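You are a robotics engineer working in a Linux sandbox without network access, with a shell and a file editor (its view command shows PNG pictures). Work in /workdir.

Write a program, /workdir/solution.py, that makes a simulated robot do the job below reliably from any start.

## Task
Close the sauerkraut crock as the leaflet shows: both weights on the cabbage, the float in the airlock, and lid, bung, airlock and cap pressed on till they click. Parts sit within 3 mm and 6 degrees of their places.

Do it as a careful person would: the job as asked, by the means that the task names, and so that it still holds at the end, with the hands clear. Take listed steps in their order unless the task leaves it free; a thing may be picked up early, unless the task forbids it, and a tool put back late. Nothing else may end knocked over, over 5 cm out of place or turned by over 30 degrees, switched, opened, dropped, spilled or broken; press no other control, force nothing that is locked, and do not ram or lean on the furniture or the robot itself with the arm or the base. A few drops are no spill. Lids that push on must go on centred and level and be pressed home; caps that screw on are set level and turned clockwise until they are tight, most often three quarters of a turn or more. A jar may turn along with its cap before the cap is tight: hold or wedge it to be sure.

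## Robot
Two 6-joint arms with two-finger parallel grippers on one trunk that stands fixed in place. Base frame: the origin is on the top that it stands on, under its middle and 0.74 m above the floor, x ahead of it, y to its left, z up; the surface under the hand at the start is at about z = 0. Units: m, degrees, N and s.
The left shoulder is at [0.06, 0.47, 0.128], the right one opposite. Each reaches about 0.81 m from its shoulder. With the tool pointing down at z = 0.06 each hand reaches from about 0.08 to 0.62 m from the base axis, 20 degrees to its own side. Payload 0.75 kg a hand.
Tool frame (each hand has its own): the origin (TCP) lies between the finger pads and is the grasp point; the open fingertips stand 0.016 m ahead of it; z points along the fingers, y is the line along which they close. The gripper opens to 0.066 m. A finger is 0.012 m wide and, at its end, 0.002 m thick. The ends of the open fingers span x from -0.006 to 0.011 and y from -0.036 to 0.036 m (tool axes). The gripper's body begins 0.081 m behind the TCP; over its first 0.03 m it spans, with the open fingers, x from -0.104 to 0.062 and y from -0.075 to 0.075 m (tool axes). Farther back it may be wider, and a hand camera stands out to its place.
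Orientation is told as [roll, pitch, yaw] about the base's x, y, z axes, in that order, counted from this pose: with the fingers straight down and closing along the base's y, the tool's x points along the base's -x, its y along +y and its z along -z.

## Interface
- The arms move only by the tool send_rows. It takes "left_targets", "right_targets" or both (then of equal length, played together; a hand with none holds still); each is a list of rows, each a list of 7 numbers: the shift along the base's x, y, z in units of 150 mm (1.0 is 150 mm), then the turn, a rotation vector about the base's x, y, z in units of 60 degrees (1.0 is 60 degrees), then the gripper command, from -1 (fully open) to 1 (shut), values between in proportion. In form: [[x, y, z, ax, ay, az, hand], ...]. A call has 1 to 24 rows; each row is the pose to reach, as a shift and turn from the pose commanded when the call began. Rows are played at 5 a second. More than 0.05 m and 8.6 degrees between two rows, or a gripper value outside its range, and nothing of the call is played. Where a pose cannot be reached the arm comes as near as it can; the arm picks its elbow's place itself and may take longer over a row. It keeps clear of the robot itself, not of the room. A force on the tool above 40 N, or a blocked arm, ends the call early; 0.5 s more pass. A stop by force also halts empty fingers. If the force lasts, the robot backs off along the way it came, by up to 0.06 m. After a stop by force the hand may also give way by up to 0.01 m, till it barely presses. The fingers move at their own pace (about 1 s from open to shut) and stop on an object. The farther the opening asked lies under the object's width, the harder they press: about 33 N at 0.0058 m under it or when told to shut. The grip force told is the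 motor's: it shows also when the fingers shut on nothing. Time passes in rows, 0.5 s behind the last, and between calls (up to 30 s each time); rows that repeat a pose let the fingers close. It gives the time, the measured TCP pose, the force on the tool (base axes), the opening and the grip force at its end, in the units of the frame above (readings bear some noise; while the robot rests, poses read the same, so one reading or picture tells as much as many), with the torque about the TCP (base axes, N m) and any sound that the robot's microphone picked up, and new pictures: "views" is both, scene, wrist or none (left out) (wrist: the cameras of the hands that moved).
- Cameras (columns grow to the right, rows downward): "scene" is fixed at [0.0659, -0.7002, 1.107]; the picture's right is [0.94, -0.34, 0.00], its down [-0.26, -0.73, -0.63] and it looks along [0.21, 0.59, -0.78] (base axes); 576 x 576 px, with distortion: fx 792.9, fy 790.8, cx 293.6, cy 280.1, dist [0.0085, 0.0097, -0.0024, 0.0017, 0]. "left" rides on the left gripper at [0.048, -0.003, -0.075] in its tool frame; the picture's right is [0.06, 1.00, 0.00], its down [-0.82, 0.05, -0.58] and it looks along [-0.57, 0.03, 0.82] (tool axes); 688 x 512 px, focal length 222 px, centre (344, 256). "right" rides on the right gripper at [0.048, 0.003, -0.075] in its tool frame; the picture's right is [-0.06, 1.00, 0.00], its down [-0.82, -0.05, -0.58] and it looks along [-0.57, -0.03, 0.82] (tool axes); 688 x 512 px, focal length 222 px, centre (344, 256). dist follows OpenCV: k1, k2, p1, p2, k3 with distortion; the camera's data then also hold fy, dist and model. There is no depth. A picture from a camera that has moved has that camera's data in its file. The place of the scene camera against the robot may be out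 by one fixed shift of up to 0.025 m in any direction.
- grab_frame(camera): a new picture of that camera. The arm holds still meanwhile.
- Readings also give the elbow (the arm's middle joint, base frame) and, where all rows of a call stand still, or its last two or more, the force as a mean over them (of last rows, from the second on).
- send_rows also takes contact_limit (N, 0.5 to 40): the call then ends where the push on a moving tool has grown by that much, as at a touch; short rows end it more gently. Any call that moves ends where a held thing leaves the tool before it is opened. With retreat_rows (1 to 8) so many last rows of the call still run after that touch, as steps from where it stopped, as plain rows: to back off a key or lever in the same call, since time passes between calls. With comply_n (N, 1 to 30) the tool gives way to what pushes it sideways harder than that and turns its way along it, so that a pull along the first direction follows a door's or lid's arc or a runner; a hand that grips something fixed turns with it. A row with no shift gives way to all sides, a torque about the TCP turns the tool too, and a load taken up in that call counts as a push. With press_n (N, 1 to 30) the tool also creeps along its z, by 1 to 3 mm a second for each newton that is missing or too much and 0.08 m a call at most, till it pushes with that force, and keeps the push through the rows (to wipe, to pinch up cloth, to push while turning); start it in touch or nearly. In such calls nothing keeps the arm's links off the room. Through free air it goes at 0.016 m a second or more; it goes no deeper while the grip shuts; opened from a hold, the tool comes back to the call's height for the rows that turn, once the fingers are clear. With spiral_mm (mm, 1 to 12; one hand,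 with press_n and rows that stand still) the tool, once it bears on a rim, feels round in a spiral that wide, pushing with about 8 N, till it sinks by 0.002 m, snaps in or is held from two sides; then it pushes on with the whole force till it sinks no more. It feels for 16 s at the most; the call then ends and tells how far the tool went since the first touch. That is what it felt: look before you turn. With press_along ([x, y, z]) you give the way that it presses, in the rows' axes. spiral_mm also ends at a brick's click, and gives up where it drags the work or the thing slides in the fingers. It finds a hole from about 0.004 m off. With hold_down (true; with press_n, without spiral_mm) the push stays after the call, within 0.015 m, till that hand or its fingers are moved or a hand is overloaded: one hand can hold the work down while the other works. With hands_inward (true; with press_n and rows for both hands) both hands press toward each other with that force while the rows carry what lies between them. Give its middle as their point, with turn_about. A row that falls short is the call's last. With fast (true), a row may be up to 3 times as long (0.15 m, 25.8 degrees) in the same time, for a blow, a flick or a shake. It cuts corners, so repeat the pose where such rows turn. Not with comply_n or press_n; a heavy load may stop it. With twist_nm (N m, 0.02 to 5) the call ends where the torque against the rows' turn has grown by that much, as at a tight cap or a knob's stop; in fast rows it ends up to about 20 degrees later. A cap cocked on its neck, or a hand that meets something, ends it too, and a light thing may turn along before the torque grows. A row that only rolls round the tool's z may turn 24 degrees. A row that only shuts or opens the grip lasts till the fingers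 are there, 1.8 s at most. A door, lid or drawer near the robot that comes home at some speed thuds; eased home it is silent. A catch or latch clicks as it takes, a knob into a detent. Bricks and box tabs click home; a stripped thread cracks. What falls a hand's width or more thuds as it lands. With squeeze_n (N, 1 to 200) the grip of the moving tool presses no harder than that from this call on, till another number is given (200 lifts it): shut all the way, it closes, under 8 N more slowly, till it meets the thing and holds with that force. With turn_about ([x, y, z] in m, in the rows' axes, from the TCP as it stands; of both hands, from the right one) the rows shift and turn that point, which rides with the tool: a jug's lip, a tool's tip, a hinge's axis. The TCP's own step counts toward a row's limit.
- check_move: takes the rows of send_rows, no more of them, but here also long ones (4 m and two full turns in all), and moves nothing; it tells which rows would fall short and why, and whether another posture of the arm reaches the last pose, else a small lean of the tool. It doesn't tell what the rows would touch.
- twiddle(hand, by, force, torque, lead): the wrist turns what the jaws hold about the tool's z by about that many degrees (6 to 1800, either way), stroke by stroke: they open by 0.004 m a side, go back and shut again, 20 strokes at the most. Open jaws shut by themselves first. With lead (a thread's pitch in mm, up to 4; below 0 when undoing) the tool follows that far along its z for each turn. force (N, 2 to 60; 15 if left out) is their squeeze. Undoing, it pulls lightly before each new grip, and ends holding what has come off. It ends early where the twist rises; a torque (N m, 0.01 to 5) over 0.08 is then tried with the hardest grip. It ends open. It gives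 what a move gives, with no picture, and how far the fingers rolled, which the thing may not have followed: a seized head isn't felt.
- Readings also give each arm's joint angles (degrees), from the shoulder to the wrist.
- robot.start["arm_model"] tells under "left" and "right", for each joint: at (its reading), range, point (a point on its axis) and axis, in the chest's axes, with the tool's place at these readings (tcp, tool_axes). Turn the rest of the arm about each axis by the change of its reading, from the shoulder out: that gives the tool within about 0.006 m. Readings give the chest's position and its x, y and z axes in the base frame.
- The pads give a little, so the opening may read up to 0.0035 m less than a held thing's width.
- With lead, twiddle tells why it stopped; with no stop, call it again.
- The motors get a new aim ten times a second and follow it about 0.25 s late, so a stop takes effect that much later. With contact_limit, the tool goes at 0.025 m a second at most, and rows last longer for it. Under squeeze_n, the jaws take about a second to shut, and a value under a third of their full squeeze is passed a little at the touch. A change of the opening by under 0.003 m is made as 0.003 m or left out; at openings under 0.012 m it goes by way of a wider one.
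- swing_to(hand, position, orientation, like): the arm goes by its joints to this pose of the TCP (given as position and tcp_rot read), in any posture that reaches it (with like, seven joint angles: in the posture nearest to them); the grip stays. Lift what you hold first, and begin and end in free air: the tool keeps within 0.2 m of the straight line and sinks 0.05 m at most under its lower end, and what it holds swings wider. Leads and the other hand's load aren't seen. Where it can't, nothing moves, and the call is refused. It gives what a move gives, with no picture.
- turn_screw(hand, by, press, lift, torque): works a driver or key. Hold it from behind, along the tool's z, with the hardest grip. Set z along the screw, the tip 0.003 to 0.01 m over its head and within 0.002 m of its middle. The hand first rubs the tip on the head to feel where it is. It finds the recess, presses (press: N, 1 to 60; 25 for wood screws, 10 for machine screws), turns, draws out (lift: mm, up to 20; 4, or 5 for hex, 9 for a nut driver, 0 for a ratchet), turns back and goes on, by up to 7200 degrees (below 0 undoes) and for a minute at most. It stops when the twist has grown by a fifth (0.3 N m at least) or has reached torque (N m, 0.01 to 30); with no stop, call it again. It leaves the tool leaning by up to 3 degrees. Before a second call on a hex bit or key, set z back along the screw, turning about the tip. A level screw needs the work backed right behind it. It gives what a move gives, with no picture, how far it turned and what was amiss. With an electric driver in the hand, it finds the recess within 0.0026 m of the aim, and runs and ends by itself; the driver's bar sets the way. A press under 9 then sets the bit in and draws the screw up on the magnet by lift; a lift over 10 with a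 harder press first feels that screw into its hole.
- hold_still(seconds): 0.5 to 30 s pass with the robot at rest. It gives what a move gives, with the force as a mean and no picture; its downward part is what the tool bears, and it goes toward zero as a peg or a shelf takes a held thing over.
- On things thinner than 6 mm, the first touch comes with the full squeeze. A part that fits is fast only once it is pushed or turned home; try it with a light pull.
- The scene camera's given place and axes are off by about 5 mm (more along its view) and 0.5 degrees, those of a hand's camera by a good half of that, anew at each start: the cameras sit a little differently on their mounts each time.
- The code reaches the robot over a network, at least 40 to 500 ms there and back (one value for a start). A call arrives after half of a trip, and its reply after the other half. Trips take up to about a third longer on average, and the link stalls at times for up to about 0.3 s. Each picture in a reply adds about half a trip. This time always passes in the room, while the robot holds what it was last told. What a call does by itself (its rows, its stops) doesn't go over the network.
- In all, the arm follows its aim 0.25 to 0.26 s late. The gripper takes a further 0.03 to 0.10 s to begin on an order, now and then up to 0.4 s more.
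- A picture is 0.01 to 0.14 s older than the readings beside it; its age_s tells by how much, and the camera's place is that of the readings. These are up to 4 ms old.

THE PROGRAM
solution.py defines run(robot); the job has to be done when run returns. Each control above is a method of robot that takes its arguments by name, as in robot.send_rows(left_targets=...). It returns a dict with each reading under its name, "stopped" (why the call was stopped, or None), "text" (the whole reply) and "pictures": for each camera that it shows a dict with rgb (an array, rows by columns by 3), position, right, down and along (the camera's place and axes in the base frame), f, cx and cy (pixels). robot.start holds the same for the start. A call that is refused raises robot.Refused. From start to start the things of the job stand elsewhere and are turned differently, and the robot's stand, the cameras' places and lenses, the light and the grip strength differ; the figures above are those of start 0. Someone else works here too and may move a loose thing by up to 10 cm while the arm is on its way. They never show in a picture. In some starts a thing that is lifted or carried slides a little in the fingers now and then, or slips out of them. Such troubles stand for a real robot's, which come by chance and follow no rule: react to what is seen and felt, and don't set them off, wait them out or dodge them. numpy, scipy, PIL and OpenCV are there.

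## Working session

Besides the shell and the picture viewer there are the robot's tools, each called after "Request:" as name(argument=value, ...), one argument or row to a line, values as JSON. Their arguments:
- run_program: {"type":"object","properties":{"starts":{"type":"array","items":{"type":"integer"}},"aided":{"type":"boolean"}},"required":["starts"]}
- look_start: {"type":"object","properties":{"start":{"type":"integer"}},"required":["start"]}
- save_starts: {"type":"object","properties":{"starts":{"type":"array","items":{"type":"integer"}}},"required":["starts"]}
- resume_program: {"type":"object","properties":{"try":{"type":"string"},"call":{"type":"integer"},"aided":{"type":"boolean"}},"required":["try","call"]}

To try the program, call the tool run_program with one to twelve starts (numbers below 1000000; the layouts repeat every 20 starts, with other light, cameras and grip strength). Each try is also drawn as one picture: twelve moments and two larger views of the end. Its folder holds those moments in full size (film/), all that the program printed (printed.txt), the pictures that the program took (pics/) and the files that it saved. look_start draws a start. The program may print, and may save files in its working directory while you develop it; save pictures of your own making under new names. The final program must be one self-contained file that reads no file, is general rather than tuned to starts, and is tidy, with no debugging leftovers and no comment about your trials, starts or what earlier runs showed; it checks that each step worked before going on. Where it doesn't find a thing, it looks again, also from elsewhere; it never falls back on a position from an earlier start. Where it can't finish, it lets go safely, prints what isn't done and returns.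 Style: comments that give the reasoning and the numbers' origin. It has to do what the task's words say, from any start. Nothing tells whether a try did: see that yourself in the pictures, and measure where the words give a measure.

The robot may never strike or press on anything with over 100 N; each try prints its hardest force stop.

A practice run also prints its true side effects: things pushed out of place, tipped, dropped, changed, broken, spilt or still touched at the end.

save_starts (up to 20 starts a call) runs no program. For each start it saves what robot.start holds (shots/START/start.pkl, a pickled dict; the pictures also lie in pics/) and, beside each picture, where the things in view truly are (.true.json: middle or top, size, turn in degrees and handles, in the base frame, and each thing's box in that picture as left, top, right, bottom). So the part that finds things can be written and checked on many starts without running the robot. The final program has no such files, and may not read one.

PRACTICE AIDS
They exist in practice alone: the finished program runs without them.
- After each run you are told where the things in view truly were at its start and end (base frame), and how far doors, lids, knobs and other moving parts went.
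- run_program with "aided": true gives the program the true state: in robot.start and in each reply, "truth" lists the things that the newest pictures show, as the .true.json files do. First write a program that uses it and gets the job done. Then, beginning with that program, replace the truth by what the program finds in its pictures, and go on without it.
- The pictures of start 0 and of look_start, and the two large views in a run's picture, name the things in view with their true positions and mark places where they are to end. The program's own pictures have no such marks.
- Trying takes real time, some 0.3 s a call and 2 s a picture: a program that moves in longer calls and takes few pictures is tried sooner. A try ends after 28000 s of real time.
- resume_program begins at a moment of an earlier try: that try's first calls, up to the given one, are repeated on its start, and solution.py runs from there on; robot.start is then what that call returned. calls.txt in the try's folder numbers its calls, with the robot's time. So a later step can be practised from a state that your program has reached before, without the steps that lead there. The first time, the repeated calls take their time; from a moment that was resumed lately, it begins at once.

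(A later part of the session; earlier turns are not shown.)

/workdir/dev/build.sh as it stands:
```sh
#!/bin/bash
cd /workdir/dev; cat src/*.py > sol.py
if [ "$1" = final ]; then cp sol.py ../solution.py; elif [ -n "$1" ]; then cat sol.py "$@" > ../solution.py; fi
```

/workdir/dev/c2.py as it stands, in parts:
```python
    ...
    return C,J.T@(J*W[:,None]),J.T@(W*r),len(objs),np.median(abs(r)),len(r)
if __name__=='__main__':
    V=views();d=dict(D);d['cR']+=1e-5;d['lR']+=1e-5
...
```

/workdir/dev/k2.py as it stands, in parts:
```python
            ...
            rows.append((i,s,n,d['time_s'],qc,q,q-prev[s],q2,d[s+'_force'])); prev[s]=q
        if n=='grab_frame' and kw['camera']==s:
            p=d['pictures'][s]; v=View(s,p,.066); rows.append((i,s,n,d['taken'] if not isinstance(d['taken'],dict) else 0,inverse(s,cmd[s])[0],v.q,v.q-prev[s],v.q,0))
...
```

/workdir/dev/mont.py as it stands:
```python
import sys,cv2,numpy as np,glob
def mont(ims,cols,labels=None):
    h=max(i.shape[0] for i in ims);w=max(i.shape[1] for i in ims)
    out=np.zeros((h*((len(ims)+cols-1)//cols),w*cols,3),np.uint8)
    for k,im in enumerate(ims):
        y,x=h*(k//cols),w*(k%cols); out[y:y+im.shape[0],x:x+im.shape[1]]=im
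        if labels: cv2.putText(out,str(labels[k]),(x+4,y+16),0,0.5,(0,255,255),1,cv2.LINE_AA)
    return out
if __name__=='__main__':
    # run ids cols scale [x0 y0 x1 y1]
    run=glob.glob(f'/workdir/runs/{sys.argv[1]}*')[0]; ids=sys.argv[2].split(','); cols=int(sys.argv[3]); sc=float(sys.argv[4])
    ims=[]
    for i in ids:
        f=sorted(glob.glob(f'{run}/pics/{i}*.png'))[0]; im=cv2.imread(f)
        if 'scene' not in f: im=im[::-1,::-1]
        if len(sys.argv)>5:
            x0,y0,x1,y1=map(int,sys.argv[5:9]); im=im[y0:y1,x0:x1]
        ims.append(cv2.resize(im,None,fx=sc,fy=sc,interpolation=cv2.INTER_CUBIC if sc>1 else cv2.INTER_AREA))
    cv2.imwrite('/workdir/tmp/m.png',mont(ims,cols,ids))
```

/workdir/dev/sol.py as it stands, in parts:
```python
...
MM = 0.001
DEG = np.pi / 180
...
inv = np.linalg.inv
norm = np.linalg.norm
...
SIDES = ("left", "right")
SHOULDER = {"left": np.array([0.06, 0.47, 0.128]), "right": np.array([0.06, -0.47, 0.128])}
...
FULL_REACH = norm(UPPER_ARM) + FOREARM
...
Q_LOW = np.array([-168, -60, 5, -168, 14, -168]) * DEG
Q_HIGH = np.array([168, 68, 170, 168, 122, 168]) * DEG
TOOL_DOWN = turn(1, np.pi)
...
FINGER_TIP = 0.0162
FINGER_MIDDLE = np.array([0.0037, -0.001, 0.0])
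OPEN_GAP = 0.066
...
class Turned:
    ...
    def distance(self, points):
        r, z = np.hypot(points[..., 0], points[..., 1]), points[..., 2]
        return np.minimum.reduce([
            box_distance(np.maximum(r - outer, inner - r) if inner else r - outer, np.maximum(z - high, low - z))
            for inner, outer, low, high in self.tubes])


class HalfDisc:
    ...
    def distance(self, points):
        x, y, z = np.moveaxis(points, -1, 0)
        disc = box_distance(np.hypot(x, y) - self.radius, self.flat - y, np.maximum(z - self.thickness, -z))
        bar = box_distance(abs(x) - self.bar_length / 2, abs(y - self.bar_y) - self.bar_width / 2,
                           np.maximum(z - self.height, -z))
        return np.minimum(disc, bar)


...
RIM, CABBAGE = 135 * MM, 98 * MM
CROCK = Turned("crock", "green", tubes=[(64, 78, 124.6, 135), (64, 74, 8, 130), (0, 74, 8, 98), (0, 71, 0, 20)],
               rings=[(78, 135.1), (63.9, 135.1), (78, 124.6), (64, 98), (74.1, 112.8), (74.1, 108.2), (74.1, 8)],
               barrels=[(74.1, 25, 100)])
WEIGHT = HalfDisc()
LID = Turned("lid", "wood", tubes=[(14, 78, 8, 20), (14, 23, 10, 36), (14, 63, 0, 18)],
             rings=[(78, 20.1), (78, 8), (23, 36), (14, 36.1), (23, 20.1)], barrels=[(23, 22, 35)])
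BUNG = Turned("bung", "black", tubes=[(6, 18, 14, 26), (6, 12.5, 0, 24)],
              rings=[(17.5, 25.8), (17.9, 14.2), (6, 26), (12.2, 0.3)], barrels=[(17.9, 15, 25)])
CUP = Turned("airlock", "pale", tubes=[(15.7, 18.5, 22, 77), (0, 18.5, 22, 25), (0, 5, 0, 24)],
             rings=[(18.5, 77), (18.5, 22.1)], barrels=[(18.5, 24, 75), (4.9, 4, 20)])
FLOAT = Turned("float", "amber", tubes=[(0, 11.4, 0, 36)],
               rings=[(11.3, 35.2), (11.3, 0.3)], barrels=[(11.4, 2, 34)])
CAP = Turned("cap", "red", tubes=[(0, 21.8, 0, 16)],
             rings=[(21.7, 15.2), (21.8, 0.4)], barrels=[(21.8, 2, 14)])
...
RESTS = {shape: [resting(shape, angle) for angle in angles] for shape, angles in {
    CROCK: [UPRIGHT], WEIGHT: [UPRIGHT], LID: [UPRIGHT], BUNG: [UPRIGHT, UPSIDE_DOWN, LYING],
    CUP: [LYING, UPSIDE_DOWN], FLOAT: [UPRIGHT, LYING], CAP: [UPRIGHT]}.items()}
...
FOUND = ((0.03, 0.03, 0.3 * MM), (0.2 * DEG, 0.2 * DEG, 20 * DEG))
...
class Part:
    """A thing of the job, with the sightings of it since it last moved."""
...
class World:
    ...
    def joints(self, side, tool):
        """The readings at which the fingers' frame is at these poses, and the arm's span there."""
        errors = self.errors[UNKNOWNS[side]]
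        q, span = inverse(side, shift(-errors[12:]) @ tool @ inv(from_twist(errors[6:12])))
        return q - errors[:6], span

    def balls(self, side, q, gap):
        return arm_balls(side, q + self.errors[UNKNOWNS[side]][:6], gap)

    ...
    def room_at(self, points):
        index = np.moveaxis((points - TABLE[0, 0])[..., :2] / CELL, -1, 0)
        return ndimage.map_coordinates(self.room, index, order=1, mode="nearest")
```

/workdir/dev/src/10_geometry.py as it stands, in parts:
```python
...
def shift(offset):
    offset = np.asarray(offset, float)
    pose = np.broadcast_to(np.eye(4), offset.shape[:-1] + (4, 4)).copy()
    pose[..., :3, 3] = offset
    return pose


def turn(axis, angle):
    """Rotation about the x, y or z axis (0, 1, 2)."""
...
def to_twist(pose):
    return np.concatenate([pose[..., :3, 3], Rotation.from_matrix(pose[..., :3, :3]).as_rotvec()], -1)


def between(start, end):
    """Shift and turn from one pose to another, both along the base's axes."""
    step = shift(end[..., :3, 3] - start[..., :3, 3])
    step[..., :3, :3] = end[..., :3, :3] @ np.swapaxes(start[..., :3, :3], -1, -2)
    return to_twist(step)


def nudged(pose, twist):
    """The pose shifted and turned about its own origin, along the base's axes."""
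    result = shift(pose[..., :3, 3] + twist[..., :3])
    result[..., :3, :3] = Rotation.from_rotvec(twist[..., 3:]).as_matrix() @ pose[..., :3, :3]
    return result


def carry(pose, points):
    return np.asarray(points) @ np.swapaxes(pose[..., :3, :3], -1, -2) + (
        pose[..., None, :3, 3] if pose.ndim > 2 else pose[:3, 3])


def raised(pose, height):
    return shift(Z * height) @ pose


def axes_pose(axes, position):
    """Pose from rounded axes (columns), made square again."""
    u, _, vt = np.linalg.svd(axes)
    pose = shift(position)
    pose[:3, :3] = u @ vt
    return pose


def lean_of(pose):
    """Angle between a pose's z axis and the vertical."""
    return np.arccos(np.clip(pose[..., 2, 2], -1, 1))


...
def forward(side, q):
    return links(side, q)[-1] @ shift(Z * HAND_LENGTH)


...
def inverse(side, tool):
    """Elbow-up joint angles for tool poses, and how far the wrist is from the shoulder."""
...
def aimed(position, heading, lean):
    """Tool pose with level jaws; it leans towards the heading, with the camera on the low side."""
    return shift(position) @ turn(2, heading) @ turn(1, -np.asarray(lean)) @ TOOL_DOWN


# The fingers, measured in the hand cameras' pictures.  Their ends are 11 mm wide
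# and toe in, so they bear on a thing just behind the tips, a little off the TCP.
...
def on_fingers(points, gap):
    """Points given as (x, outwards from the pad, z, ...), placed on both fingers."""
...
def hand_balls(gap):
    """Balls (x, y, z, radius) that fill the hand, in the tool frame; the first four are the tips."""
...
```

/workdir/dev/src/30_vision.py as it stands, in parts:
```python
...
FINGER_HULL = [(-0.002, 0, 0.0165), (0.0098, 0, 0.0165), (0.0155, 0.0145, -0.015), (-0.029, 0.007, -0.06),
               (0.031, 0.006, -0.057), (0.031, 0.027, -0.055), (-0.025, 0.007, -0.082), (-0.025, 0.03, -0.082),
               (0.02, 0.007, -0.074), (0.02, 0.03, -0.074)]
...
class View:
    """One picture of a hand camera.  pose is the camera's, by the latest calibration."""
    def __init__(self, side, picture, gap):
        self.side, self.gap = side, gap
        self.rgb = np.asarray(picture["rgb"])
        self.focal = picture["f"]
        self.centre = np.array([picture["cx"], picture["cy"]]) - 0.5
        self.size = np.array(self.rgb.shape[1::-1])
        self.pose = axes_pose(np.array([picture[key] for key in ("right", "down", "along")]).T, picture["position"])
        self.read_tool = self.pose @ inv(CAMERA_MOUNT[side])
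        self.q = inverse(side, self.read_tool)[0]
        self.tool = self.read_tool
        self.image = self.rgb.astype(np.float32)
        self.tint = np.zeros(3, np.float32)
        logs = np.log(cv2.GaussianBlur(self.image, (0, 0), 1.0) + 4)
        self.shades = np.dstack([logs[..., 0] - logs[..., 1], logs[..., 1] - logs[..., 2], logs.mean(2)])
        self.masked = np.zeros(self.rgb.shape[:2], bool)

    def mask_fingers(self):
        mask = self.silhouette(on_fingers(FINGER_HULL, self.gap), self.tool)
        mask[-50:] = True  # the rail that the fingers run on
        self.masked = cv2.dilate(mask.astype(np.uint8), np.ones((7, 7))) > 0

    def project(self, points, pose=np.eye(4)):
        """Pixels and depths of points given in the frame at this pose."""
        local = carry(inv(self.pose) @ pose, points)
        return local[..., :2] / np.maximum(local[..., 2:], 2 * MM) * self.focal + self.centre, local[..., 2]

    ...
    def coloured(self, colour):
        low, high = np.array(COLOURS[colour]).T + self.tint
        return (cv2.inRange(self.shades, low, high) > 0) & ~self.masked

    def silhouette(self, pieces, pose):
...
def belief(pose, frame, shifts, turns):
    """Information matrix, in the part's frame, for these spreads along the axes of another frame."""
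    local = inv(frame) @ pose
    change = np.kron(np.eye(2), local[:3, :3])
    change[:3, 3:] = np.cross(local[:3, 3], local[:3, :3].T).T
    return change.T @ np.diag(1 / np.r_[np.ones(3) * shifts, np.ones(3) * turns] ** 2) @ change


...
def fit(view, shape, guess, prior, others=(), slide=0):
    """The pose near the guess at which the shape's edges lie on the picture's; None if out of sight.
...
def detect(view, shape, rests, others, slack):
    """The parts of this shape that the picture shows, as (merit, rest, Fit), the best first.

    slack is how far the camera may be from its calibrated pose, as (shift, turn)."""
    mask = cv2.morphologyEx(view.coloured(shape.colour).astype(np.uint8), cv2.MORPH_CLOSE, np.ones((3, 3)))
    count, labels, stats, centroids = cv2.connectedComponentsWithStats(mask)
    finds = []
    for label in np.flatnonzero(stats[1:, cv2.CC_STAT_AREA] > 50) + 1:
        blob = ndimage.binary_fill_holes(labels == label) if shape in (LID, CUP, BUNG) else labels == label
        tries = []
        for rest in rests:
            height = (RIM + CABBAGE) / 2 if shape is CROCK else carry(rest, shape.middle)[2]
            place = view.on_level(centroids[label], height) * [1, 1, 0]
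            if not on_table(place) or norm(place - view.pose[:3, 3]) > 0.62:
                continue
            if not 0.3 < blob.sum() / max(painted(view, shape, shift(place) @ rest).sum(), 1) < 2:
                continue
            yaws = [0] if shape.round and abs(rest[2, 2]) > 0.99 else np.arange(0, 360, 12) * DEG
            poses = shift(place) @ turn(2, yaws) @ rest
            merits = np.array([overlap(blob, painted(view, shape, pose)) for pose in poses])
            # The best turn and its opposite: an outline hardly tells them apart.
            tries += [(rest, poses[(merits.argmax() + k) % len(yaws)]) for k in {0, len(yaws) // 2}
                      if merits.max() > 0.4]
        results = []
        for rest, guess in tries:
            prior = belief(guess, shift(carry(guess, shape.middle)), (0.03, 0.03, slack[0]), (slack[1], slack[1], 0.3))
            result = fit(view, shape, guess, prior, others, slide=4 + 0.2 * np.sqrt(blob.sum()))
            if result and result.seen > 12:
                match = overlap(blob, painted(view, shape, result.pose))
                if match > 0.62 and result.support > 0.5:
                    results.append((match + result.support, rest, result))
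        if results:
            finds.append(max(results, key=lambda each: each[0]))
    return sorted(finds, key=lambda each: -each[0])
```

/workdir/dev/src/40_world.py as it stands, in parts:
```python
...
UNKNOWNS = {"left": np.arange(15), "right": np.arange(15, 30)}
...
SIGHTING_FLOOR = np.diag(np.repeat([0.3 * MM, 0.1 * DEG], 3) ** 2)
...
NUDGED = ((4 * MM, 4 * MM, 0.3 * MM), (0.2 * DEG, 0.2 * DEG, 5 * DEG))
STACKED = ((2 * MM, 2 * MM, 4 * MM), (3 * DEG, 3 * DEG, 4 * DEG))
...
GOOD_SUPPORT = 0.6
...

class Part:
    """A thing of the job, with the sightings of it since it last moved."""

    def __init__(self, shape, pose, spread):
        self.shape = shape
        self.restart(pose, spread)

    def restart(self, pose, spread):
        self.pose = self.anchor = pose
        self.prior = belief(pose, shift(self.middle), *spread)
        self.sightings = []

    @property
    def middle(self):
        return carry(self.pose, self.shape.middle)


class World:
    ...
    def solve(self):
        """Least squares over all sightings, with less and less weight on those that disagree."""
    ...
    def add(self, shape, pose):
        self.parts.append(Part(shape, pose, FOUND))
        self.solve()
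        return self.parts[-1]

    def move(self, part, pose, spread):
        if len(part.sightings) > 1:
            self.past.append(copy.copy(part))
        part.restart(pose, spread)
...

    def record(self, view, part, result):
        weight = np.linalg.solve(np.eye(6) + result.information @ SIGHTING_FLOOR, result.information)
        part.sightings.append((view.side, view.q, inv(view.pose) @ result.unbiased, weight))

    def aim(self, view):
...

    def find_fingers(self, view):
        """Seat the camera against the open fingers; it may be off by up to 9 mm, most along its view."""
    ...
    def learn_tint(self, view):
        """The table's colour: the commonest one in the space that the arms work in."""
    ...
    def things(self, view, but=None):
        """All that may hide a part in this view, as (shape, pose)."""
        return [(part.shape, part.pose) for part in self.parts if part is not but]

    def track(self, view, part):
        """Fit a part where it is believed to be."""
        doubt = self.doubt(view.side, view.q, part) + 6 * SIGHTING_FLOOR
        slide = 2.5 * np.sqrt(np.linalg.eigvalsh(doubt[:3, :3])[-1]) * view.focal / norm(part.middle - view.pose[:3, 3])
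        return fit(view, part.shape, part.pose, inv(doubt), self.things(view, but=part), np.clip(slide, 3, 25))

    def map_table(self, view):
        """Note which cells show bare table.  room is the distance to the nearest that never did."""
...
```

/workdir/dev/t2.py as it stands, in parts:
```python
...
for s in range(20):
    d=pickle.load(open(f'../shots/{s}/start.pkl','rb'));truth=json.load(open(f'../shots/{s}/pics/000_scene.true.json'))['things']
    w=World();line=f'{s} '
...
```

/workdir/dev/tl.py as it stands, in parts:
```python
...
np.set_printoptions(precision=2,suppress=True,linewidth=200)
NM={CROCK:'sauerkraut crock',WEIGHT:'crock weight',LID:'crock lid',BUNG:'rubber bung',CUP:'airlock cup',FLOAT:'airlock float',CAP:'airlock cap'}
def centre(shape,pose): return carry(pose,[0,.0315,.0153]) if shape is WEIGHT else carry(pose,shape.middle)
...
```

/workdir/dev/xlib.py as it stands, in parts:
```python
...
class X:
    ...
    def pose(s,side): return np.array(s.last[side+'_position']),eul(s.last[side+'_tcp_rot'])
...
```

```bash
cd /workdir/dev; cat > src/50_arm.py <<'E'


# ---------------------------------------------------------------------------
# Moving.
# ---------------------------------------------------------------------------
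class Setback(Exception):
    """A step went wrong in a way that another attempt may mend."""


# Friction lets each joint rest this far behind its aim (measured from the readings
# after moves either way).  Leading the aim by as much lands the tool where it is wanted.
DEAD_BAND = np.array([0.3, 0.42, 0.5, 0.35, 0.28, 0.35]) * DEG
# The longest row: a little under the interface's 0.05 m and 8.6 degrees.
ROW = np.array([0.042, 7.2 * DEG])
ROW_UNITS = np.repeat([0.15, 60 * DEG], 3)


def length_of(twist):
    """How far a twist shifts, and how far it turns."""
    return np.stack([norm(twist[..., :3], axis=-1), norm(twist[..., 3:], axis=-1)], -1)


def densely(path, step):
    """Joint angles along straight legs through the path, at most a step apart."""
    legs = [np.linspace(start, end, 2 + int(abs(end - start).max() / step))[1:] for start, end in zip(path, path[1:])]
    return np.vstack([path[0], *legs])


class Arm:
    def __init__(self, robot, world, side):
        self.robot, self.world, self.side = robot, world, side
        self.read(robot.start)
        self.aim = self.q  # the joint angles that the motors are aiming at
        self.grip = -1.0
        self.load = None  # the part in the fingers
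        self.in_hand = None  # its pose in the tool frame
        self.clicks = 0

    def read(self, reply):
        turned = Rotation.from_euler("xyz", reply[self.side + "_tcp_rot"], degrees=True).as_matrix()
        self.q = inverse(self.side, axes_pose(turned, reply[self.side + "_position"]) @ TOOL_DOWN)[0]
        self.gap = reply[self.side + "_finger_gap"]
        self.force = np.array(reply[self.side + "_force"])

    @property
    def tool(self):
        return self.world.tool(self.side, self.q)

    def send(self, aims, **options):
        """Play joint aims as rows.  Returns why the robot stopped early, if it did."""
        for first in range(0, len(aims), 24):
            batch = np.array(aims[first:first + 24])
            rows = between(forward(self.side, self.aim), forward(self.side, batch)) / ROW_UNITS
            rows = np.c_[rows, np.full(len(rows), self.grip)]
            reply = self.robot.send_rows(**{self.side + "_targets": rows.tolist()}, views="none", **options)
            self.read(reply)
            self.clicks += "click" in reply["text"].lower()
            # After a stop the robot counts from where the tool is.
            self.aim = self.q if reply["stopped"] else batch[-1]
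            if reply["stopped"]:
                return reply["stopped"]
        return None

    def follow(self, path, pace=1.0, rest=1):
        """Move along a path of joint angles, easing in and out, at this share of the top speed."""
        path = densely([self.q, *path], 0.25 * DEG)
        leads = [np.clip(self.aim - self.q, -DEAD_BAND, DEAD_BAND)]
        for step in np.diff(path, axis=0):
            leads.append(np.clip(leads[-1] + 20 * step, -DEAD_BAND, DEAD_BAND))
        aims = np.vstack([self.aim, (path + leads)[1:]])
        poses = forward(self.side, aims)
        progress = np.r_[0, np.cumsum((length_of(between(poses[:-1], poses[1:])) / ROW).max(1) + 1e-9)]
        share = np.linspace(0, 1, 2 + int(1.5 * progress[-1] / pace))[1:]
        marks = np.r_[3 * share**2 - 2 * share**3, np.ones(rest)] * progress[-1]
        stopped = self.send(np.stack([np.interp(marks, progress, joint) for joint in aims.T], 1))
        if stopped:
            raise Setback(f"the {self.side} arm was stopped: {stopped}")

    def reckon_sag(self):
        """In free air, a lag beyond the dead band is sag; the next moves allow for it."""
        self.aim = self.q + np.clip(self.aim - self.q, -DEAD_BAND, DEAD_BAND)

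    def line_to(self, tool):
        """Joint angles along the straight way to a pose."""
        step = between(self.tool, tool)
        shares = np.linspace(0, 1, 2 + int((length_of(step) / [0.01, 3 * DEG]).max()))[1:]
        return list(np.clip(self.world.joints(self.side, nudged(self.tool, np.outer(shares, step)))[0],
                            Q_LOW - 5 * DEG, Q_HIGH + 3 * DEG))

    def miss(self, tool):
        return length_of(between(self.tool, tool))

    def glide(self, tool, pace=0.4, within=None):
        """Move straight to a pose through free air, and correct until the tool is within this distance."""
        for _ in range(4 if within else 1):
            self.follow(self.line_to(tool), pace)
            if self.miss(tool)[0] > 0.012:
                raise Setback(f"the {self.side} hand met something on its way")
            self.reckon_sag()
            if within and (self.miss(tool) < [within, within / 0.1]).all():
                break

    def set_gap(self, gap):
        """Open or shut the fingers to this gap (0 grips with the full force)."""
        self.grip = float(np.clip(1 - 2 * gap / OPEN_GAP, -1, 1))
        self.send([self.aim] * 3)
E
cat > src/60_plan.py <<'E'


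# ---------------------------------------------------------------------------
# Planning: which hand takes a part how, and by which way it gets there.
# ---------------------------------------------------------------------------
# The spot on the pads that bears on a part, and how far the pads' corners reach beyond it.
PAD = FINGER_MIDDLE + Z * 0.012
PAD_AHEAD, PAD_ASIDE = FINGER_TIP - PAD[2], 5.5 * MM
# For each part: the width that is gripped, the height down to which the fingertips may
# go (2 to 3 mm above what lies below them), and the gap to come with.
Hold = namedtuple("Hold", "width lowest opening")
HOLDS = {WEIGHT: Hold(12 * MM, 17.5 * MM, 36 * MM), LID: Hold(46 * MM, 22.5 * MM, OPEN_GAP),
         BUNG: Hold(36 * MM, 16 * MM, 60 * MM), CUP: Hold(37 * MM, 46 * MM, 60 * MM),
         FLOAT: Hold(23 * MM, 22 * MM, 50 * MM), CAP: Hold(44 * MM, 3 * MM, OPEN_GAP)}
SPINS = turn(2, np.arange(-180, 180, 10) * DEG)
HOVER = 0.05
# The arms' stands reach this far to the sides; beyond them there may be a wall.
SIDE_ROOM = 0.6
# The mast between the arms, as (x, y, z, radius).
MAST = np.array([(-0.2 * z, 0, z, 0.05) for z in np.arange(0, 0.5, 0.04)])
FINGER_BALLS, HAND_BALLS = 12, len(hand_balls(0))

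Plan = namedtuple("Plan", "cost arm grasp goal")


def grasps(shape, upright):
    """Tool poses in the part's frame, at every lean about the line on which the fingers close."""
    leans = np.arange(-50, 51, 10) if upright else np.r_[np.arange(30, 151, 7.5), -np.arange(30, 151, 7.5)]
    leans = leans * DEG
    heights = HOLDS[shape].lowest + PAD_AHEAD * abs(np.cos(leans)) + PAD_ASIDE * abs(np.sin(leans))
    poses = aimed(np.outer(heights, Z) + shape.middle * Y, 0, leans) @ shift(-PAD)
    if shape.round:
        return poses
    return np.vstack([poses, shift(shape.middle) @ turn(2, np.pi) @ shift(-shape.middle) @ poses])


class Planner:
    def __init__(self, world, arms):
        self.world, self.arms = world, arms

    def other(self, arm):
        return self.arms[1 - self.arms.index(arm)]

    def parked(self, arm):
        """Out at the arm's own side, high enough to be over everything, looking across the table."""
        out = np.sign(SHOULDER[arm.side][1])
        return self.world.joints(arm.side, aimed([0.32, out * 0.45, 0.29], -out * 70 * DEG, 0))[0]

    def room_for(self, points, but=()):
        """Distance from points to the table and to all that stands on it.

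        What stands on the unknown patches is taken to be 3 cm high at their edge and to
        rise from there as steeply as the leaflet does."""
        aside = self.world.room_at(points)
        room = np.minimum(points[..., 2], np.maximum(aside, (points[..., 2] - 0.03 + 2 * aside) / np.sqrt(5)))
        for part in self.world.parts:
            if part not in but:
                room = np.minimum(room, part.shape.distance(carry(inv(part.pose), points)))
        return room

    def clearance(self, arm, q, gap, other_q, but=()):
        """The least room around the arm.  All but the fingers' ends count as 5 mm thicker."""
        centres, radii = self.world.balls(arm.side, q, gap)
        radii = radii + 5 * MM * (np.arange(len(radii)) >= FINGER_BALLS)
        room = SIDE_ROOM + 5 * MM - abs(centres[..., 1])
        room[..., :HAND_BALLS] = np.minimum(room[..., :HAND_BALLS], self.room_for(centres[..., :HAND_BALLS, :], but))
        others, sizes = self.world.balls(self.other(arm).side, other_q, OPEN_GAP)
        for centre, size in zip(np.vstack([others[FINGER_BALLS:], MAST[:, :3]]), np.r_[sizes[FINGER_BALLS:], MAST[:, 3]]):
            room = np.minimum(room, norm(centres - centre, axis=-1) - size)
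        return (room - radii).min(-1)

    def effort(self, arm, tools, gap, but=(), rise=HOVER):
        """How awkward it is to come down to these tool poses; infinite where it can't be done."""
        q, span = self.world.joints(arm.side, np.stack([tools, raised(tools, rise)]))
        spare = np.minimum(q - Q_LOW, Q_HIGH - q).min((0, -1))
        stretch = FULL_REACH - span.max(0)
        possible = (spare > 0) & (stretch > 0.01)
        room = np.full(possible.shape, -1.0)
        room[possible] = self.clearance(arm, q[:, possible], gap, self.parked(self.other(arm)), but).min(0)
        # The forearm's roll is the softest joint, so the tool should lean in the arm's plane.
        cost = (0.02 / np.maximum(stretch, 0.01) + np.exp(-spare / (5 * DEG)) + 3 * np.sin(q[0, ..., 3]) ** 2
                + 0.05 * q[0, ..., 5] ** 2 + lean_of(tools @ TOOL_DOWN) ** 2 + 3 * np.exp(-np.maximum(room, 0) / 0.004))
        return np.where(room > 0, cost, np.inf)

    def options(self, part, pose, goals):
        """For each goal, the best plan to take the part from this pose to there."""
        shape, hold = part.shape, HOLDS[part.shape]
        spins = SPINS if shape.round else np.eye(4)[None]
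        choices = grasps(shape, upright=lean_of(pose) < 0.5)
        plans = [Plan(np.inf, None, None, goal) for goal in goals]
        for arm in self.arms:
            picks = pose @ spins[:, None] @ choices
            # Jaws that aren't level would meet a lying part one before the other.
            taking = self.effort(arm, picks, hold.opening, [part]) + 1000 * picks[..., 2, 1] ** 2
            useful = np.flatnonzero(taking.min(0) < 50)
            if not len(useful):
                continue
            for k, goal in enumerate(goals):
                puts = goal @ spins[:, None] @ choices[useful]
                putting = self.effort(arm, puts, hold.width + 8 * MM, [part]) + 1000 * puts[..., 2, 1] ** 2
                costs = taking.min(0)[useful] + putting.min(0)
                best = useful[costs.argmin()]
                if costs.min() < min(plans[k].cost, 50):
                    plans[k] = Plan(costs.min(), arm, spins[taking[:, best].argmin()] @ choices[best], goal)
        return plans

    def route(self, arm, end):
        """Joint angles for a way up, across and down: the lowest with room to spare."""
        ends = np.array([arm.q, end])
        tools = self.world.tool(arm.side, ends)
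        far = norm(tools[0, :3, 3] - tools[1, :3, 3]) > 0.08
        best = None
        for height in ([] if far else [0.0]) + [0.17, 0.21, 0.25, 0.29, 0.33]:
            tops = shift(np.outer(np.maximum(height - tools[:, 2, 3], 0), Z)) @ tools
            path = [ends[0], *np.clip(self.world.joints(arm.side, tops)[0], Q_LOW, Q_HIGH), ends[1]]
            q = densely(path, 2 * DEG)
            room = self.clearance(arm, q, arm.gap, self.other(arm).q)
            along = self.world.tool(arm.side, q)
            if arm.load:
                outline = carry(along @ arm.in_hand, np.vstack(arm.load.shape.pieces)[::3])
                room = np.minimum(room, self.room_for(outline).min(-1))
            # Near its ends the way can't have more room than they have.
            gone = norm(along[:, None, :3, 3] - tools[:, :3, 3], axis=-1)
            shortfall = (np.minimum(0.03, (room[[0, -1]] + 0.25 * gone).min(1)) - room).max()
            if best is None or shortfall < best[0] - 2 * MM:
                best = shortfall, room.min(), path
            if shortfall < 3 * MM:
                break
        return best[2][1:]
E
./build.sh
cat > t3.py <<'E'
from tl import *
class Rb: pass
def layout(s):
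    d=pickle.load(open(f'../shots/{s}/start.pkl','rb'));T=[]
    for c in('scene','left','right'):
        for t in json.load(open(f'../shots/{s}/pics/000_{c}.true.json'))['things']:
            if not any(u['name']==t['name'] and norm(np.subtract(u['centre'],t['centre']))<.005 for u in T): T.append(t)
    w=World();r=Rb();r.start=d;arms=[Arm(r,w,s) for s in SIDES];inv_nm={v:k for k,v in NM.items()}
    for t in T:
        if t['name'] in inv_nm:
            sh=inv_nm[t['name']];p=turn(2,(t['yaw']+(180 if sh is CUP else 0))*DEG)@RESTS[sh][0]
            p=shift((np.array(t['centre'])-centre(sh,p))*[1,1,0])@p;w.parts.append(Part(sh,p,FOUND))
    return w,arms,T
if __name__=='__main__':
  for s in range(20):
    w,arms,T=layout(s);pl=Planner(w,arms);c=[p for p in w.parts if p.shape is CROCK][0];line=f'{s} crock {c.pose[:2,3]} ';t0=time.time()
    for sh,z in((WEIGHT,.098),(LID,.127),(BUNG,.149),(CUP,.153),(FLOAT,.21),(CAP,.217)):
        for p in [p for p in w.parts if p.shape is sh]:
            goals=raised(c.pose,z)@(SPINS[::2] if sh is WEIGHT else np.eye(4)[None])
            b=min(pl.options(p,p.pose,goals),key=lambda x:x.cost)
            line+=f'| {sh.name[:3]} '+(f'{b.arm.side[0]} {b.cost:.1f} {lean_of(p.pose@b.grasp@TOOL_DOWN)/DEG:.0f}/{lean_of(b.goal@b.grasp@TOOL_DOWN)/DEG:.0f} ' if b.arm else f'NONE{p.pose[:2,3]} ')
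    print(line,round(time.time()-t0,1))
E
python3 t3.py
```

```text
0 crock [0.34 0.09] | wei l 0.8 0/0 | wei l 0.9 0/0 | lid r 2.1 30/30 | bun l 0.5 10/10 | air l 4.1 8/82 | flo l 1.0 10/10 | cap r 3.4 40/40  0.5
1 crock [ 0.27 -0.02] | wei l 1.4 10/10 | wei l 1.1 10/10 | lid r 0.5 10/10 | bun l 1.2 20/20 | air r 36.1 12/97 | flo l 1.1 30/30 | cap l 2.5 30/30  0.4
2 crock [0.19 0.02] | wei l 0.7 0/0 | wei r 1.2 10/10 | lid r 0.5 10/10 | bun l 0.5 10/10 | air r 3.4 37/53 | flo l 0.7 20/20 | cap r 2.0 20/20  0.5
3 crock [0.18 0.09] | wei l 0.6 0/0 | wei l 0.5 0/0 | lid r 1.0 20/20 | bun l 0.4 0/0 | air NONE[0.57 0.05] | flo l 0.4 10/10 | cap r 2.8 30/30  0.4
4 crock [0.33 0.03] | wei l 1.0 0/0 | wei l 1.1 0/0 | lid r 0.9 20/20 | bun l 0.9 20/20 | air r 3.0 37/53 | flo l 1.1 20/20 | cap l 3.4 30/30  0.5
5 crock [ 0.21 -0.03] | wei l 0.9 0/0 | wei l 0.7 10/10 | lid r 0.9 20/20 | bun l 0.7 20/20 | air l 3.7 8/82 | flo l 1.1 20/20 | cap r 1.9 20/20  0.6
6 crock [ 0.2  -0.12] | wei l 2.1 20/20 | wei l 2.0 20/20 | lid r 0.6 20/20 | bun l 1.6 30/30 | air r 5.0 30/60 | flo l 2.3 40/40 | cap r 1.6 10/10  0.6
7 crock [ 0.25 -0.01] | wei l 0.6 10/10 | wei l 1.1 0/0 | lid r 0.8 10/10 | bun l 0.7 20/20 | air r 3.3 8/82 | flo l 1.0 20/20 | cap r 2.1 20/20  0.5
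8 crock [0.38 0.29] | wei l 0.4 0/0 | wei l 0.9 10/10 | lid l 4.1 50/50 | bun l 0.4 10/10 | air NONE[ 0.63 -0.12] | flo l 0.7 10/10 | cap NONE[ 0.48 -0.25]  0.4
9 crock [0.34 0.06] | wei l 0.9 0/0 | wei l 0.6 10/10 | lid r 1.7 30/30 | bun l 0.6 10/10 | air NONE[ 0.51 -0.  ] | flo l 1.3 20/20 | cap r 4.1 40/40  0.4
10 crock [0.27 0.07] | wei l 1.6 20/20 | wei l 0.5 0/0 | lid r 1.3 20/20 | bun l 0.4 10/10 | air r 2.9 37/53 | flo l 0.6 10/10 | cap r 3.1 30/30  0.5
11 crock [ 0.31 -0.02] | wei l 1.2 10/10 | wei l 1.1 10/10 | lid r 0.6 10/10 | bun l 0.9 20/20 | air r 4.4 45/45 | flo l 1.3 30/30 | cap r 2.1 20/20  0.4
12 crock [ 0.29 -0.02] | wei l 1.0 10/10 | wei l 1.2 10/10 | lid r 0.5 10/10 | bun l 1.3 20/20 | air r 3.1 38/52 | flo l 1.7 30/30 | cap r 2.0 20/20  0.4
13 crock [ 0.22 -0.06] | wei r 1.2 20/20 | wei l 1.4 10/10 | lid r 0.3 10/10 | bun l 1.3 20/20 | air r 4.5 15/75 | flo l 1.8 30/30 | cap r 1.9 10/10  0.6
14 crock [ 0.18 -0.1 ] | wei r 0.9 0/0 | wei r 1.8 30/30 | lid r 0.3 0/0 | bun r 1.0 20/20 | air r 4.4 8/97 | flo l 2.2 40/40 | cap r 1.8 20/20  0.6
15 crock [0.32 0.04] | wei l 0.9 0/0 | wei l 0.9 0/0 | lid r 1.5 20/20 | bun l 0.6 10/10 | air l 35.8 46/45 | flo l 0.9 20/20 | cap r 2.8 30/30  0.5
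16 crock [ 0.31 -0.08] | wei l 1.9 20/20 | wei l 1.7 20/20 | lid r 0.7 10/10 | bun l 1.4 30/30 | air NONE[ 0.56 -0.22] | flo r 1.0 20/20 | cap r 1.9 20/20  0.5
17 crock [ 0.48 -0.01] | wei l 2.6 30/30 | wei l 2.9 30/30 | lid r 2.0 30/30 | bun l 2.4 40/40 | air r 3.4 8/82 | flo r 2.5 40/40 | cap r 4.4 40/40  0.5
18 crock [0.41 0.12] | wei l 0.6 10/10 | wei l 0.8 0/0 | lid l 1.6 40/40 | bun l 0.6 10/10 | air r 35.2 39/53 | flo l 0.8 20/20 | cap NONE[ 0.56 -0.12]  0.4
19 crock [ 0.36 -0.09] | wei l 2.5 30/30 | wei l 2.8 30/30 | lid r 0.4 10/10 | bun l 3.0 40/40 | air r 35.4 12/97 | flo l 3.5 40/40 | cap r 1.9 20/20  0.4
```

```bash
cd /workdir/dev; python3 - <<'E'
s=open('src/30_vision.py').read()
s=s.replace('''    def mask_fingers(self):
        mask = self.silhouette(on_fingers(FINGER_HULL, self.gap), self.tool)
        mask[-50:] = True  # the rail that the fingers run on
        self.masked = cv2.dilate(mask.astype(np.uint8), np.ones((7, 7))) > 0
''','''    def mask_robot(self, centres, radii):
        """Leave out this hand's fingers, and the balls that fill the other arm."""
        mask = self.silhouette(on_fingers(FINGER_HULL, self.gap), self.tool).astype(np.uint8)
        mask[-50:] = 1  # the rail that the fingers run on
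        for pixel, depth, radius in zip(*self.project(centres), radii):
            if depth > 1.5 * radius and norm(pixel - self.centre) < 600:
                cv2.circle(mask, pixel.astype(int), int(1.3 * self.focal * radius / depth), 1, -1)
        self.masked = cv2.dilate(mask, np.ones((7, 7))) > 0
''')
s=s.replace('''        self.masked = np.zeros(self.rgb.shape[:2], bool)
''','''        self.masked = np.zeros(self.rgb.shape[:2], bool)
        self.carried = []  # (shape, pose) of what the hands hold
''')
s=s.replace('''    mask = cv2.morphologyEx(view.coloured(shape.colour).astype(np.uint8), cv2.MORPH_CLOSE, np.ones((3, 3)))
''','''    mask = view.coloured(shape.colour)
    if shape is CROCK:
        mask |= view.coloured(WEIGHT.colour)  # the weights may cover the cabbage
    mask = cv2.morphologyEx(mask.astype(np.uint8), cv2.MORPH_CLOSE, np.ones((3, 3)))
''')
open('src/30_vision.py','w').write(s)
s=open('src/40_world.py').read()
s=s.replace('''for part in self.parts if part is not but]''','''for part in self.parts if part is not but] + view.carried''')
s=s.replace('''    def track(self, view, part):
        """Fit a part where it is believed to be."""
        doubt = self.doubt(view.side, view.q, part) + 6 * SIGHTING_FLOOR
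        slide = 2.5 * np.sqrt(np.linalg.eigvalsh(doubt[:3, :3])[-1]) * view.focal / norm(part.middle - view.pose[:3, 3])
        return fit(view, part.shape, part.pose, inv(doubt), self.things(view, but=part), np.clip(slide, 3, 25))
''','''    def track(self, view, part, spread=None):
        """Fit a part where it is believed to be, or within a further spread of that; None if it isn't there."""
        doubt = self.doubt(view.side, view.q, part) + 6 * SIGHTING_FLOOR
        if spread:
            doubt += inv(belief(part.pose, shift(part.middle), *spread))
        slide = 2.5 * np.sqrt(np.linalg.eigvalsh(doubt[:3, :3])[-1]) * view.focal / norm(part.middle - view.pose[:3, 3])
        result = fit(view, part.shape, part.pose, inv(doubt), self.things(view, but=part), np.clip(slide, 3, 25))
        return result if convincing(result) else None

    def update(self, view, parts):
        """Record those of the parts that show where they are believed to be, and return their fits."""
        results = {part: self.track(view, part) for part in parts}
        for part, result in results.items():
            if result:
                self.record(view, part, result)
        self.solve()
        self.aim(view)
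        return results

    def discover(self, views, shape, rests, but=None):
        """Places where these views show such a part, other than the known ones; the best attested first.

        Each is a list of (merit, view, Fit), again the best first."""
        finds = []
        for view in views:
            self.aim(view)
            tilt = np.sqrt(np.trace(self.covariance[np.ix_(*[UNKNOWNS[view.side][3:5]] * 2)]))
            slack = 2 * MM + 0.2 * tilt, 0.5 * DEG + tilt
            finds += [(merit, view, result) for merit, result in detect(view, shape, rests, self.things(view, but), slack)]
        places = []
        for find in sorted(finds, key=lambda each: -each[0]):
            middle = carry(find[2].pose, shape.middle)
            if any(part is not but and part.shape.distance(carry(inv(part.pose), middle)) < 0.005
                   and part.shape in (shape, CROCK) and norm(part.middle - middle) < 0.04 for part in self.parts):
                continue
            for place in places:
                if norm(carry(place[0][2].pose, shape.middle) - middle) < 0.02 + 0.4 * shape.radius:
                    place.append(find)
                    break
            else:
                places.append([find])
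        # A merit of 2 is a perfect match; look-alikes get about 1.3.
        return sorted(places, key=lambda place: -sum(max(merit - 1.3, 0.01) ** 2 for merit, _, _ in place))
''')
s=s.replace('''class Part:''','''def convincing(result):
    return result is not None and result.seen > 12 and result.support > GOOD_SUPPORT


class Part:''')
open('src/40_world.py','w').write(s)
s=open('src/30_vision.py').read()
s=s.replace('as (merit, rest, Fit), the best first','as (merit, Fit), the best first').replace("tries += [(rest, poses[(merits.argmax() + k) % len(yaws)]) for k","tries += [poses[(merits.argmax() + k) % len(yaws)] for k").replace("for rest, guess in tries","for guess in tries").replace("results.append((match + result.support, rest, result))","results.append((match + result.support, result))")
open('src/30_vision.py','w').write(s)
E
cat > src/70_job.py <<'E'


# ---------------------------------------------------------------------------
# The job.
# ---------------------------------------------------------------------------
# The leaflet's order, each part with what it goes on and its height over that.
Step = namedtuple("Step", "shape support height")
STEPS = [Step(WEIGHT, CROCK, CABBAGE), Step(WEIGHT, CROCK, CABBAGE), Step(LID, CROCK, 127 * MM),
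         Step(BUNG, LID, 22 * MM), Step(CUP, BUNG, 4 * MM), Step(FLOAT, CUP, 25 * MM), Step(CAP, CUP, 64 * MM)]
# Poses of the left hand for the first look round, as (x, y, z, heading, lean); the right
# hand's are their mirror images.  They cover the table and turn every wrist joint.
SURVEY = [(0.25, 0.22, 0.28, -15, 12), (0.38, 0.2, 0.27, -125, 0), (0.22, 0.1, 0.28, 35, -10),
          (0.36, 0.22, 0.27, 110, 8), (0.34, 0.3, 0.28, -95, 20)]


class Job:
    def __init__(self, robot):
        self.robot = robot
        self.world = World()
        self.arms = [Arm(robot, self.world, side) for side in SIDES]
        self.planner = Planner(self.world, self.arms)
        self.stack = []  # the crock and what has been fitted to it

    # -- looking ------------------------------------------------------------

    def view_of(self, arm, picture):
        view = View(arm.side, picture, arm.gap)
        arm.q = view.q  # steadier than the tool's own reading
        if self.world.seat_support[arm.side] < 0.95 and arm.grip == -1 and not arm.load:
            self.world.find_fingers(view)
        self.world.aim(view)
        other = self.planner.other(arm)
        view.mask_robot(*self.world.balls(other.side, other.q, other.gap))
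        return view

    def picture(self, arm):
        return self.view_of(arm, self.robot.grab_frame(camera=arm.side)["pictures"][arm.side])

    def look_round(self, arm):
        """Pictures from each of the survey poses; the arm ends parked."""
        out = np.sign(SHOULDER[arm.side][1])
        views = []
        for x, y, z, heading, lean in SURVEY:
            self.travel(arm, self.world.joints(arm.side, aimed([x, out * y, z], out * heading * DEG, lean * DEG))[0])
            views.append(self.picture(arm))
        self.park(arm)
        return views + [self.picture(arm)]

    def survey(self):
        """Find the parts, calibrate both arms on them and map the rest of the table."""
        world = self.world
        views = [self.view_of(arm, self.robot.start["pictures"][arm.side]) for arm in self.arms]
        for arm in self.arms:
            self.park(arm)
        for arm in self.arms:
            views += self.look_round(arm)
        for view in views:
            world.learn_tint(view)
        # The big parts come first: with the arms calibrated on them the small ones are told more surely.
        for shape in (CROCK, LID, WEIGHT, WEIGHT, CAP, BUNG, FLOAT, CUP):
            for place in world.discover(views, shape, RESTS[shape][:1])[:1]:
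                part = world.add(shape, level(place[0][2].pose, shape))
                for _, view, result in place if shape in (CROCK, LID) else place[:1]:
                    world.record(view, part, result)
                world.solve()
        for view in views:
            world.aim(view)
            world.update(view, [part for part in world.parts if not any(q is view.q for _, q, _, _ in part.sightings)])
        for view in views:
            world.aim(view)
            world.map_table(view)
        self.stack = [part for part in world.parts if part.shape is CROCK]

    def refit_load(self, arm, view):
        """See how the part lies in the fingers now: it may have slid."""
        shape, guess = arm.load.shape, view.tool @ arm.in_hand
        pads = view.tool @ shift(PAD)
        results = []
        for slide, shifts, turns in ((4, (1, 0.5, 1), (1, 1.5, 1)), (20, (5, 1, 5), (3, 10, 5))):
            prior = belief(guess, pads, np.array(shifts) * MM, np.array(turns) * DEG)
            results.append(fit(view, shape, guess, prior, [], slide))
        if not any(map(convincing, results)):
            raise Setback(f"the {shape.name} doesn't show in the fingers")
        near, far = (result.support if convincing(result) else 0 for result in results)
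        best = results[int(far > near + 0.03)]
        arm.in_hand = inv(view.tool) @ best.pose
        view.carried = [(shape, best.pose)]
        return best

    def look(self, arm, *wanted):
        """Take a picture and bring everything in it up to date.  Returns whether the wanted parts show."""
        world, view = self.world, self.picture(arm)
        if arm.load:
            self.refit_load(arm, view)
        for part in wanted:
            spread = STACKED if part in self.stack[1:] else NUDGED
            here, nearby = world.track(view, part), world.track(view, part, spread)
            if nearby and nearby.support > (here.support + 0.08 if here else 0):
                world.move(part, nearby.pose if spread is STACKED else level(nearby.pose, part.shape), spread)
        results = world.update(view, world.parts)
        return all(results[part] for part in wanted)

    # -- moving -------------------------------------------------------------

    def travel(self, arm, q):
        arm.follow(self.planner.route(arm, q), pace=0.8 if arm.load else 1.0, rest=2)
        arm.reckon_sag()

    def go_to(self, arm, tool):
        self.park(self.planner.other(arm))
        self.travel(arm, np.clip(self.world.joints(arm.side, tool)[0], Q_LOW, Q_HIGH))

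    def park(self, arm):
        if abs(arm.q - self.planner.parked(arm)).max() > 6 * DEG:
            self.travel(arm, self.planner.parked(arm))

    # -- handling -----------------------------------------------------------

    def take(self, part, plan):
        arm, hold = plan.arm, HOLDS[part.shape]
        arm.set_gap(hold.opening)
        self.go_to(arm, raised(part.pose @ plan.grasp, HOVER))
        if not self.look(arm, part):
            raise Setback(f"the {part.shape.name} isn't where it was")
        arm.glide(raised(part.pose @ plan.grasp, 0.025), within=1.5 * MM)
        self.look(arm, part)
        arm.glide(part.pose @ plan.grasp, within=0.8 * MM)
        self.look(arm, part)
        arm.set_gap(0)
        arm.load, arm.in_hand = part, inv(arm.tool) @ part.pose
        self.world.lift(part)
        self.look(arm)
        arm.glide(raised(arm.tool, HOVER))
        self.look(arm)

    def over(self, arm, goal, height):
        """The tool pose that holds the load this high over the goal, turned as the goal allows."""
        return raised(goal, height) @ inv(arm.in_hand)

    def best_spin(self, arm, goal):
        """The goal, turned about a round part's axis so that the arm reaches it best."""
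        if not arm.load.shape.round:
            return goal
        tools = goal @ SPINS @ inv(arm.in_hand)
        costs = self.planner.effort(arm, tools, arm.gap + 8 * MM) + 1000 * tools[:, 2, 1] ** 2
        if not np.isfinite(costs.min()):
            raise Setback(f"the {arm.load.shape.name} can't be put down as it is held")
        return goal @ SPINS[costs.argmin()]

    def let_go(self, arm, spread):
        part = arm.load
        part.restart(arm.tool @ arm.in_hand, spread)
        arm.load = None
        self.world.parts.append(part)
        self.world.solve()
        arm.set_gap(min(HOLDS[part.shape].width + 10 * MM, OPEN_GAP))


def level(pose, shape):
    """The pose of a part on the table, set right by the way of lying that it is nearest to."""
    rest = min(RESTS[shape], key=lambda rest: abs(lean_of(rest) - lean_of(pose)))
    turned = pose[:3, :3] @ rest[:3, :3].T
    yaw = np.arctan2(pose[1, 2], pose[0, 2]) if abs(rest[2, 2]) < 0.9 else np.arctan2(turned[1, 0], turned[0, 0])
    return shift(carry(pose, shape.middle) * [1, 1, 0]) @ turn(2, yaw) @ rest
E
python3 - <<'E'
s=open('/workdir/dev/src/40_world.py').read()
s=s.replace('''    def record(self''','''    def lift(self, part):
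        """The part is in a hand now."""
        self.past.append(copy.copy(part))
        self.parts.remove(part)
        self.solve()

    def record(self''')
open('/workdir/dev/src/40_world.py','w').write(s)
E
cat > w_log.py <<'E'

import pickle, time, traceback
np.set_printoptions(precision=1,suppress=True,linewidth=200)
NM={CROCK:'sauerkraut crock',WEIGHT:'crock weight',LID:'crock lid',BUNG:'rubber bung',CUP:'airlock cup',FLOAT:'airlock float',CAP:'airlock cap'}
def centre(shape,pose): return carry(pose,[0,.0315,.0153]) if shape is WEIGHT else carry(pose,shape.middle)
class Rec:
    def __init__(s,robot):
        s.r=robot;s.start=robot.start;s.Refused=robot.Refused;s.log=[];s.truth=[];s.last=robot.start;s.rec('start',{},robot.start)
    def rec(s,name,kw,rep):
        d={k:v for k,v in rep.items() if k!='pictures'}
        d['pictures']={c:dict(p) for c,p in rep.get('pictures',{}).items()}
        for c,p in d['pictures'].items(): p['rgb']=cv2.imencode('.png',np.ascontiguousarray(p['rgb'][...,::-1]),[cv2.IMWRITE_PNG_COMPRESSION,1])[1]
        s.log.append((name,kw,d))
        if 'time_s' in rep: s.last=rep
        if rep.get('truth') and d['pictures']:
            names={t['name'] for t in rep['truth']};s.truth=rep['truth']+[t for t in s.truth if t['name'] not in names]
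        ex=[l for l in rep['text'].split('\n') if name!='grab_frame' and name!='start' and not l.startswith(('left_','right_','time_s','chest','left joints','right joints','truth'))]
        if ex or rep.get('stopped'): print(f'  [{len(s.log)-1}] {name}:',rep.get('stopped'),ex)
    def __getattr__(s,name):
        def f(**kw):
            rep=getattr(s.r,name)(**kw);s.rec(name,kw,rep);return rep
        return f
    def err(s,shape,pose):
        c=centre(shape,pose);T=[t for t in s.truth if t['name']==NM[shape]]
        if not T: return ''
        t=min(T,key=lambda t:norm(c-t['centre']));return f"err{(c-t['centre'])*1e3} tilt {lean_of(pose)/DEG:.1f}/{t['tilt']}"
    def save(s): pickle.dump(s.log,open('log.pkl','wb'))
def fmt(tw): return f'{tw[:3]*1e3}mm {tw[3:]/DEG}deg'
_look=Job.look
def look(self,arm,*wanted):
    before=arm.in_hand;r=_look(self,arm,*wanted);R=self.robot;s=f'[{len(R.log)-1}] t{R.last["time_s"]:.0f} look {arm.side[0]} {r} gap {arm.gap*1e3:.1f}'
    for p in wanted: s+=f' | {p.shape.name} {R.err(p.shape,p.pose)}'
    if arm.load: s+=f' | held {arm.load.shape.name} {R.err(arm.load.shape,arm.tool@arm.in_hand)} sup {self._sup:.2f} slid {fmt(to_twist(inv(before)@arm.in_hand))}'
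    print(s);return r
Job.look=look
_refit=Job.refit_load
def refit(self,arm,view):
    self._sup=0;r=_refit(self,arm,view);self._sup=r.support;return r
Job.refit_load=refit
_glide=Arm.glide
def glide(self,tool,*a,**k):
    n=len(self.robot.log);_glide(self,tool,*a,**k);print(f'   glide x{len(self.robot.log)-n} miss {fmt(between(tool,self.tool))} F{self.force}')
Arm.glide=glide
def report(job):
    for p in job.world.parts: print('  ',p.shape.name,np.round(p.middle*1e3),len(p.sightings),job.robot.err(p.shape,p.pose))
    e=job.world.errors;sd=np.sqrt(np.diag(job.world.covariance))
    for s in SIDES:
        i=UNKNOWNS[s];print('  ',s,'dq',np.round(e[i][:6]/DEG,2).tolist(),'sd',np.round(sd[i][:6]/DEG,2).tolist(),'mount',fmt(e[i][6:12]),'base',e[i][12:]*1e3,round(job.world.seat_support[s],2))
E
cat > w_e3.py <<'E'

def probe(job,arm,n,step=0.003):
    t0=arm.tool;a0=forward(arm.side,arm.aim);c0=arm.clicks
    for k in range(1,n+1):
        st=arm.send([inverse(arm.side,raised(a0,-step*k))[0]]*2)
        print(f'   probe {k*step*1e3:.0f} moved {fmt(between(t0,arm.tool))} F{arm.force} lag{(arm.aim-arm.q)/DEG} gap {arm.gap*1e3:.1f}')
        if st or arm.clicks>c0 or arm.force[2]>32: break
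    arm.send([inverse(arm.side,a0)[0]]*3) if not st else 0
def run(robot):
    R=Rec(robot);job=Job(R);W=job.world
    try:
        t=time.process_time();job.survey();print('survey cpu',time.process_time()-t,R.last['time_s']);report(job)
        crock=job.stack[0];first=None
        for step in STEPS:
            part=[p for p in W.parts if p.shape is step.shape and p not in job.stack][0]
            sup=[p for p in job.stack if p.shape is step.support][0]
            base=shift(sup.pose[:3,3]+Z*step.height)
            goals=base@SPINS[::2] if step.shape is WEIGHT else base[None]
            if step.shape is WEIGHT and first is not None: goals=(first@turn(2,np.pi))[None]
            plan=min(job.planner.options(part,part.pose,goals),key=lambda p:p.cost);arm=plan.arm
            print('==',step.shape.name,arm.side,plan.cost,lean_of(plan.grasp@TOOL_DOWN)/DEG)
            if step.shape is WEIGHT: first=plan.goal
            job.take(part,plan)
            goal=job.best_spin(arm,plan.goal);rel=inv(shift(sup.pose[:3,3]))@goal
            G=lambda:shift(sup.pose[:3,3])@rel
            hs={WEIGHT:(.055,.04,.006,0),LID:(.04,.014,.002),BUNG:(.04,.019,.002),CUP:(.05,.027,.004),FLOAT:(.085,.057,.033),CAP:(.04,.018,.004)}[step.shape]
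            job.go_to(arm,job.over(arm,G(),hs[0]));job.look(arm,sup)
            for h in hs[1:]:
                try: arm.glide(job.over(arm,G(),h),within=.5*MM if h==hs[1] else None,pace=.2)
                except Setback as e: print('setback',e)
                job.look(arm,sup)
            if step.shape not in(FLOAT,): probe(job,arm,2 if step.shape is WEIGHT else 22);job.look(arm,sup)
            job.let_go(arm,STACKED);job.stack.append(part)
            arm.glide(raised(arm.tool,.04));job.look(arm,sup,part)
            print('   rel',fmt(to_twist(inv(shift(sup.pose[:3,3]))@part.pose)))
        for a in job.arms: job.park(a);job.look(a)
        report(job)
    except Exception: traceback.print_exc();print(traceback.format_exc())
    finally: R.save()
E
./build.sh w_log.py w_e3.py; python3 -c "import sys;sys.path.insert(0,'..');import solution"
```

```text
(no output)
```

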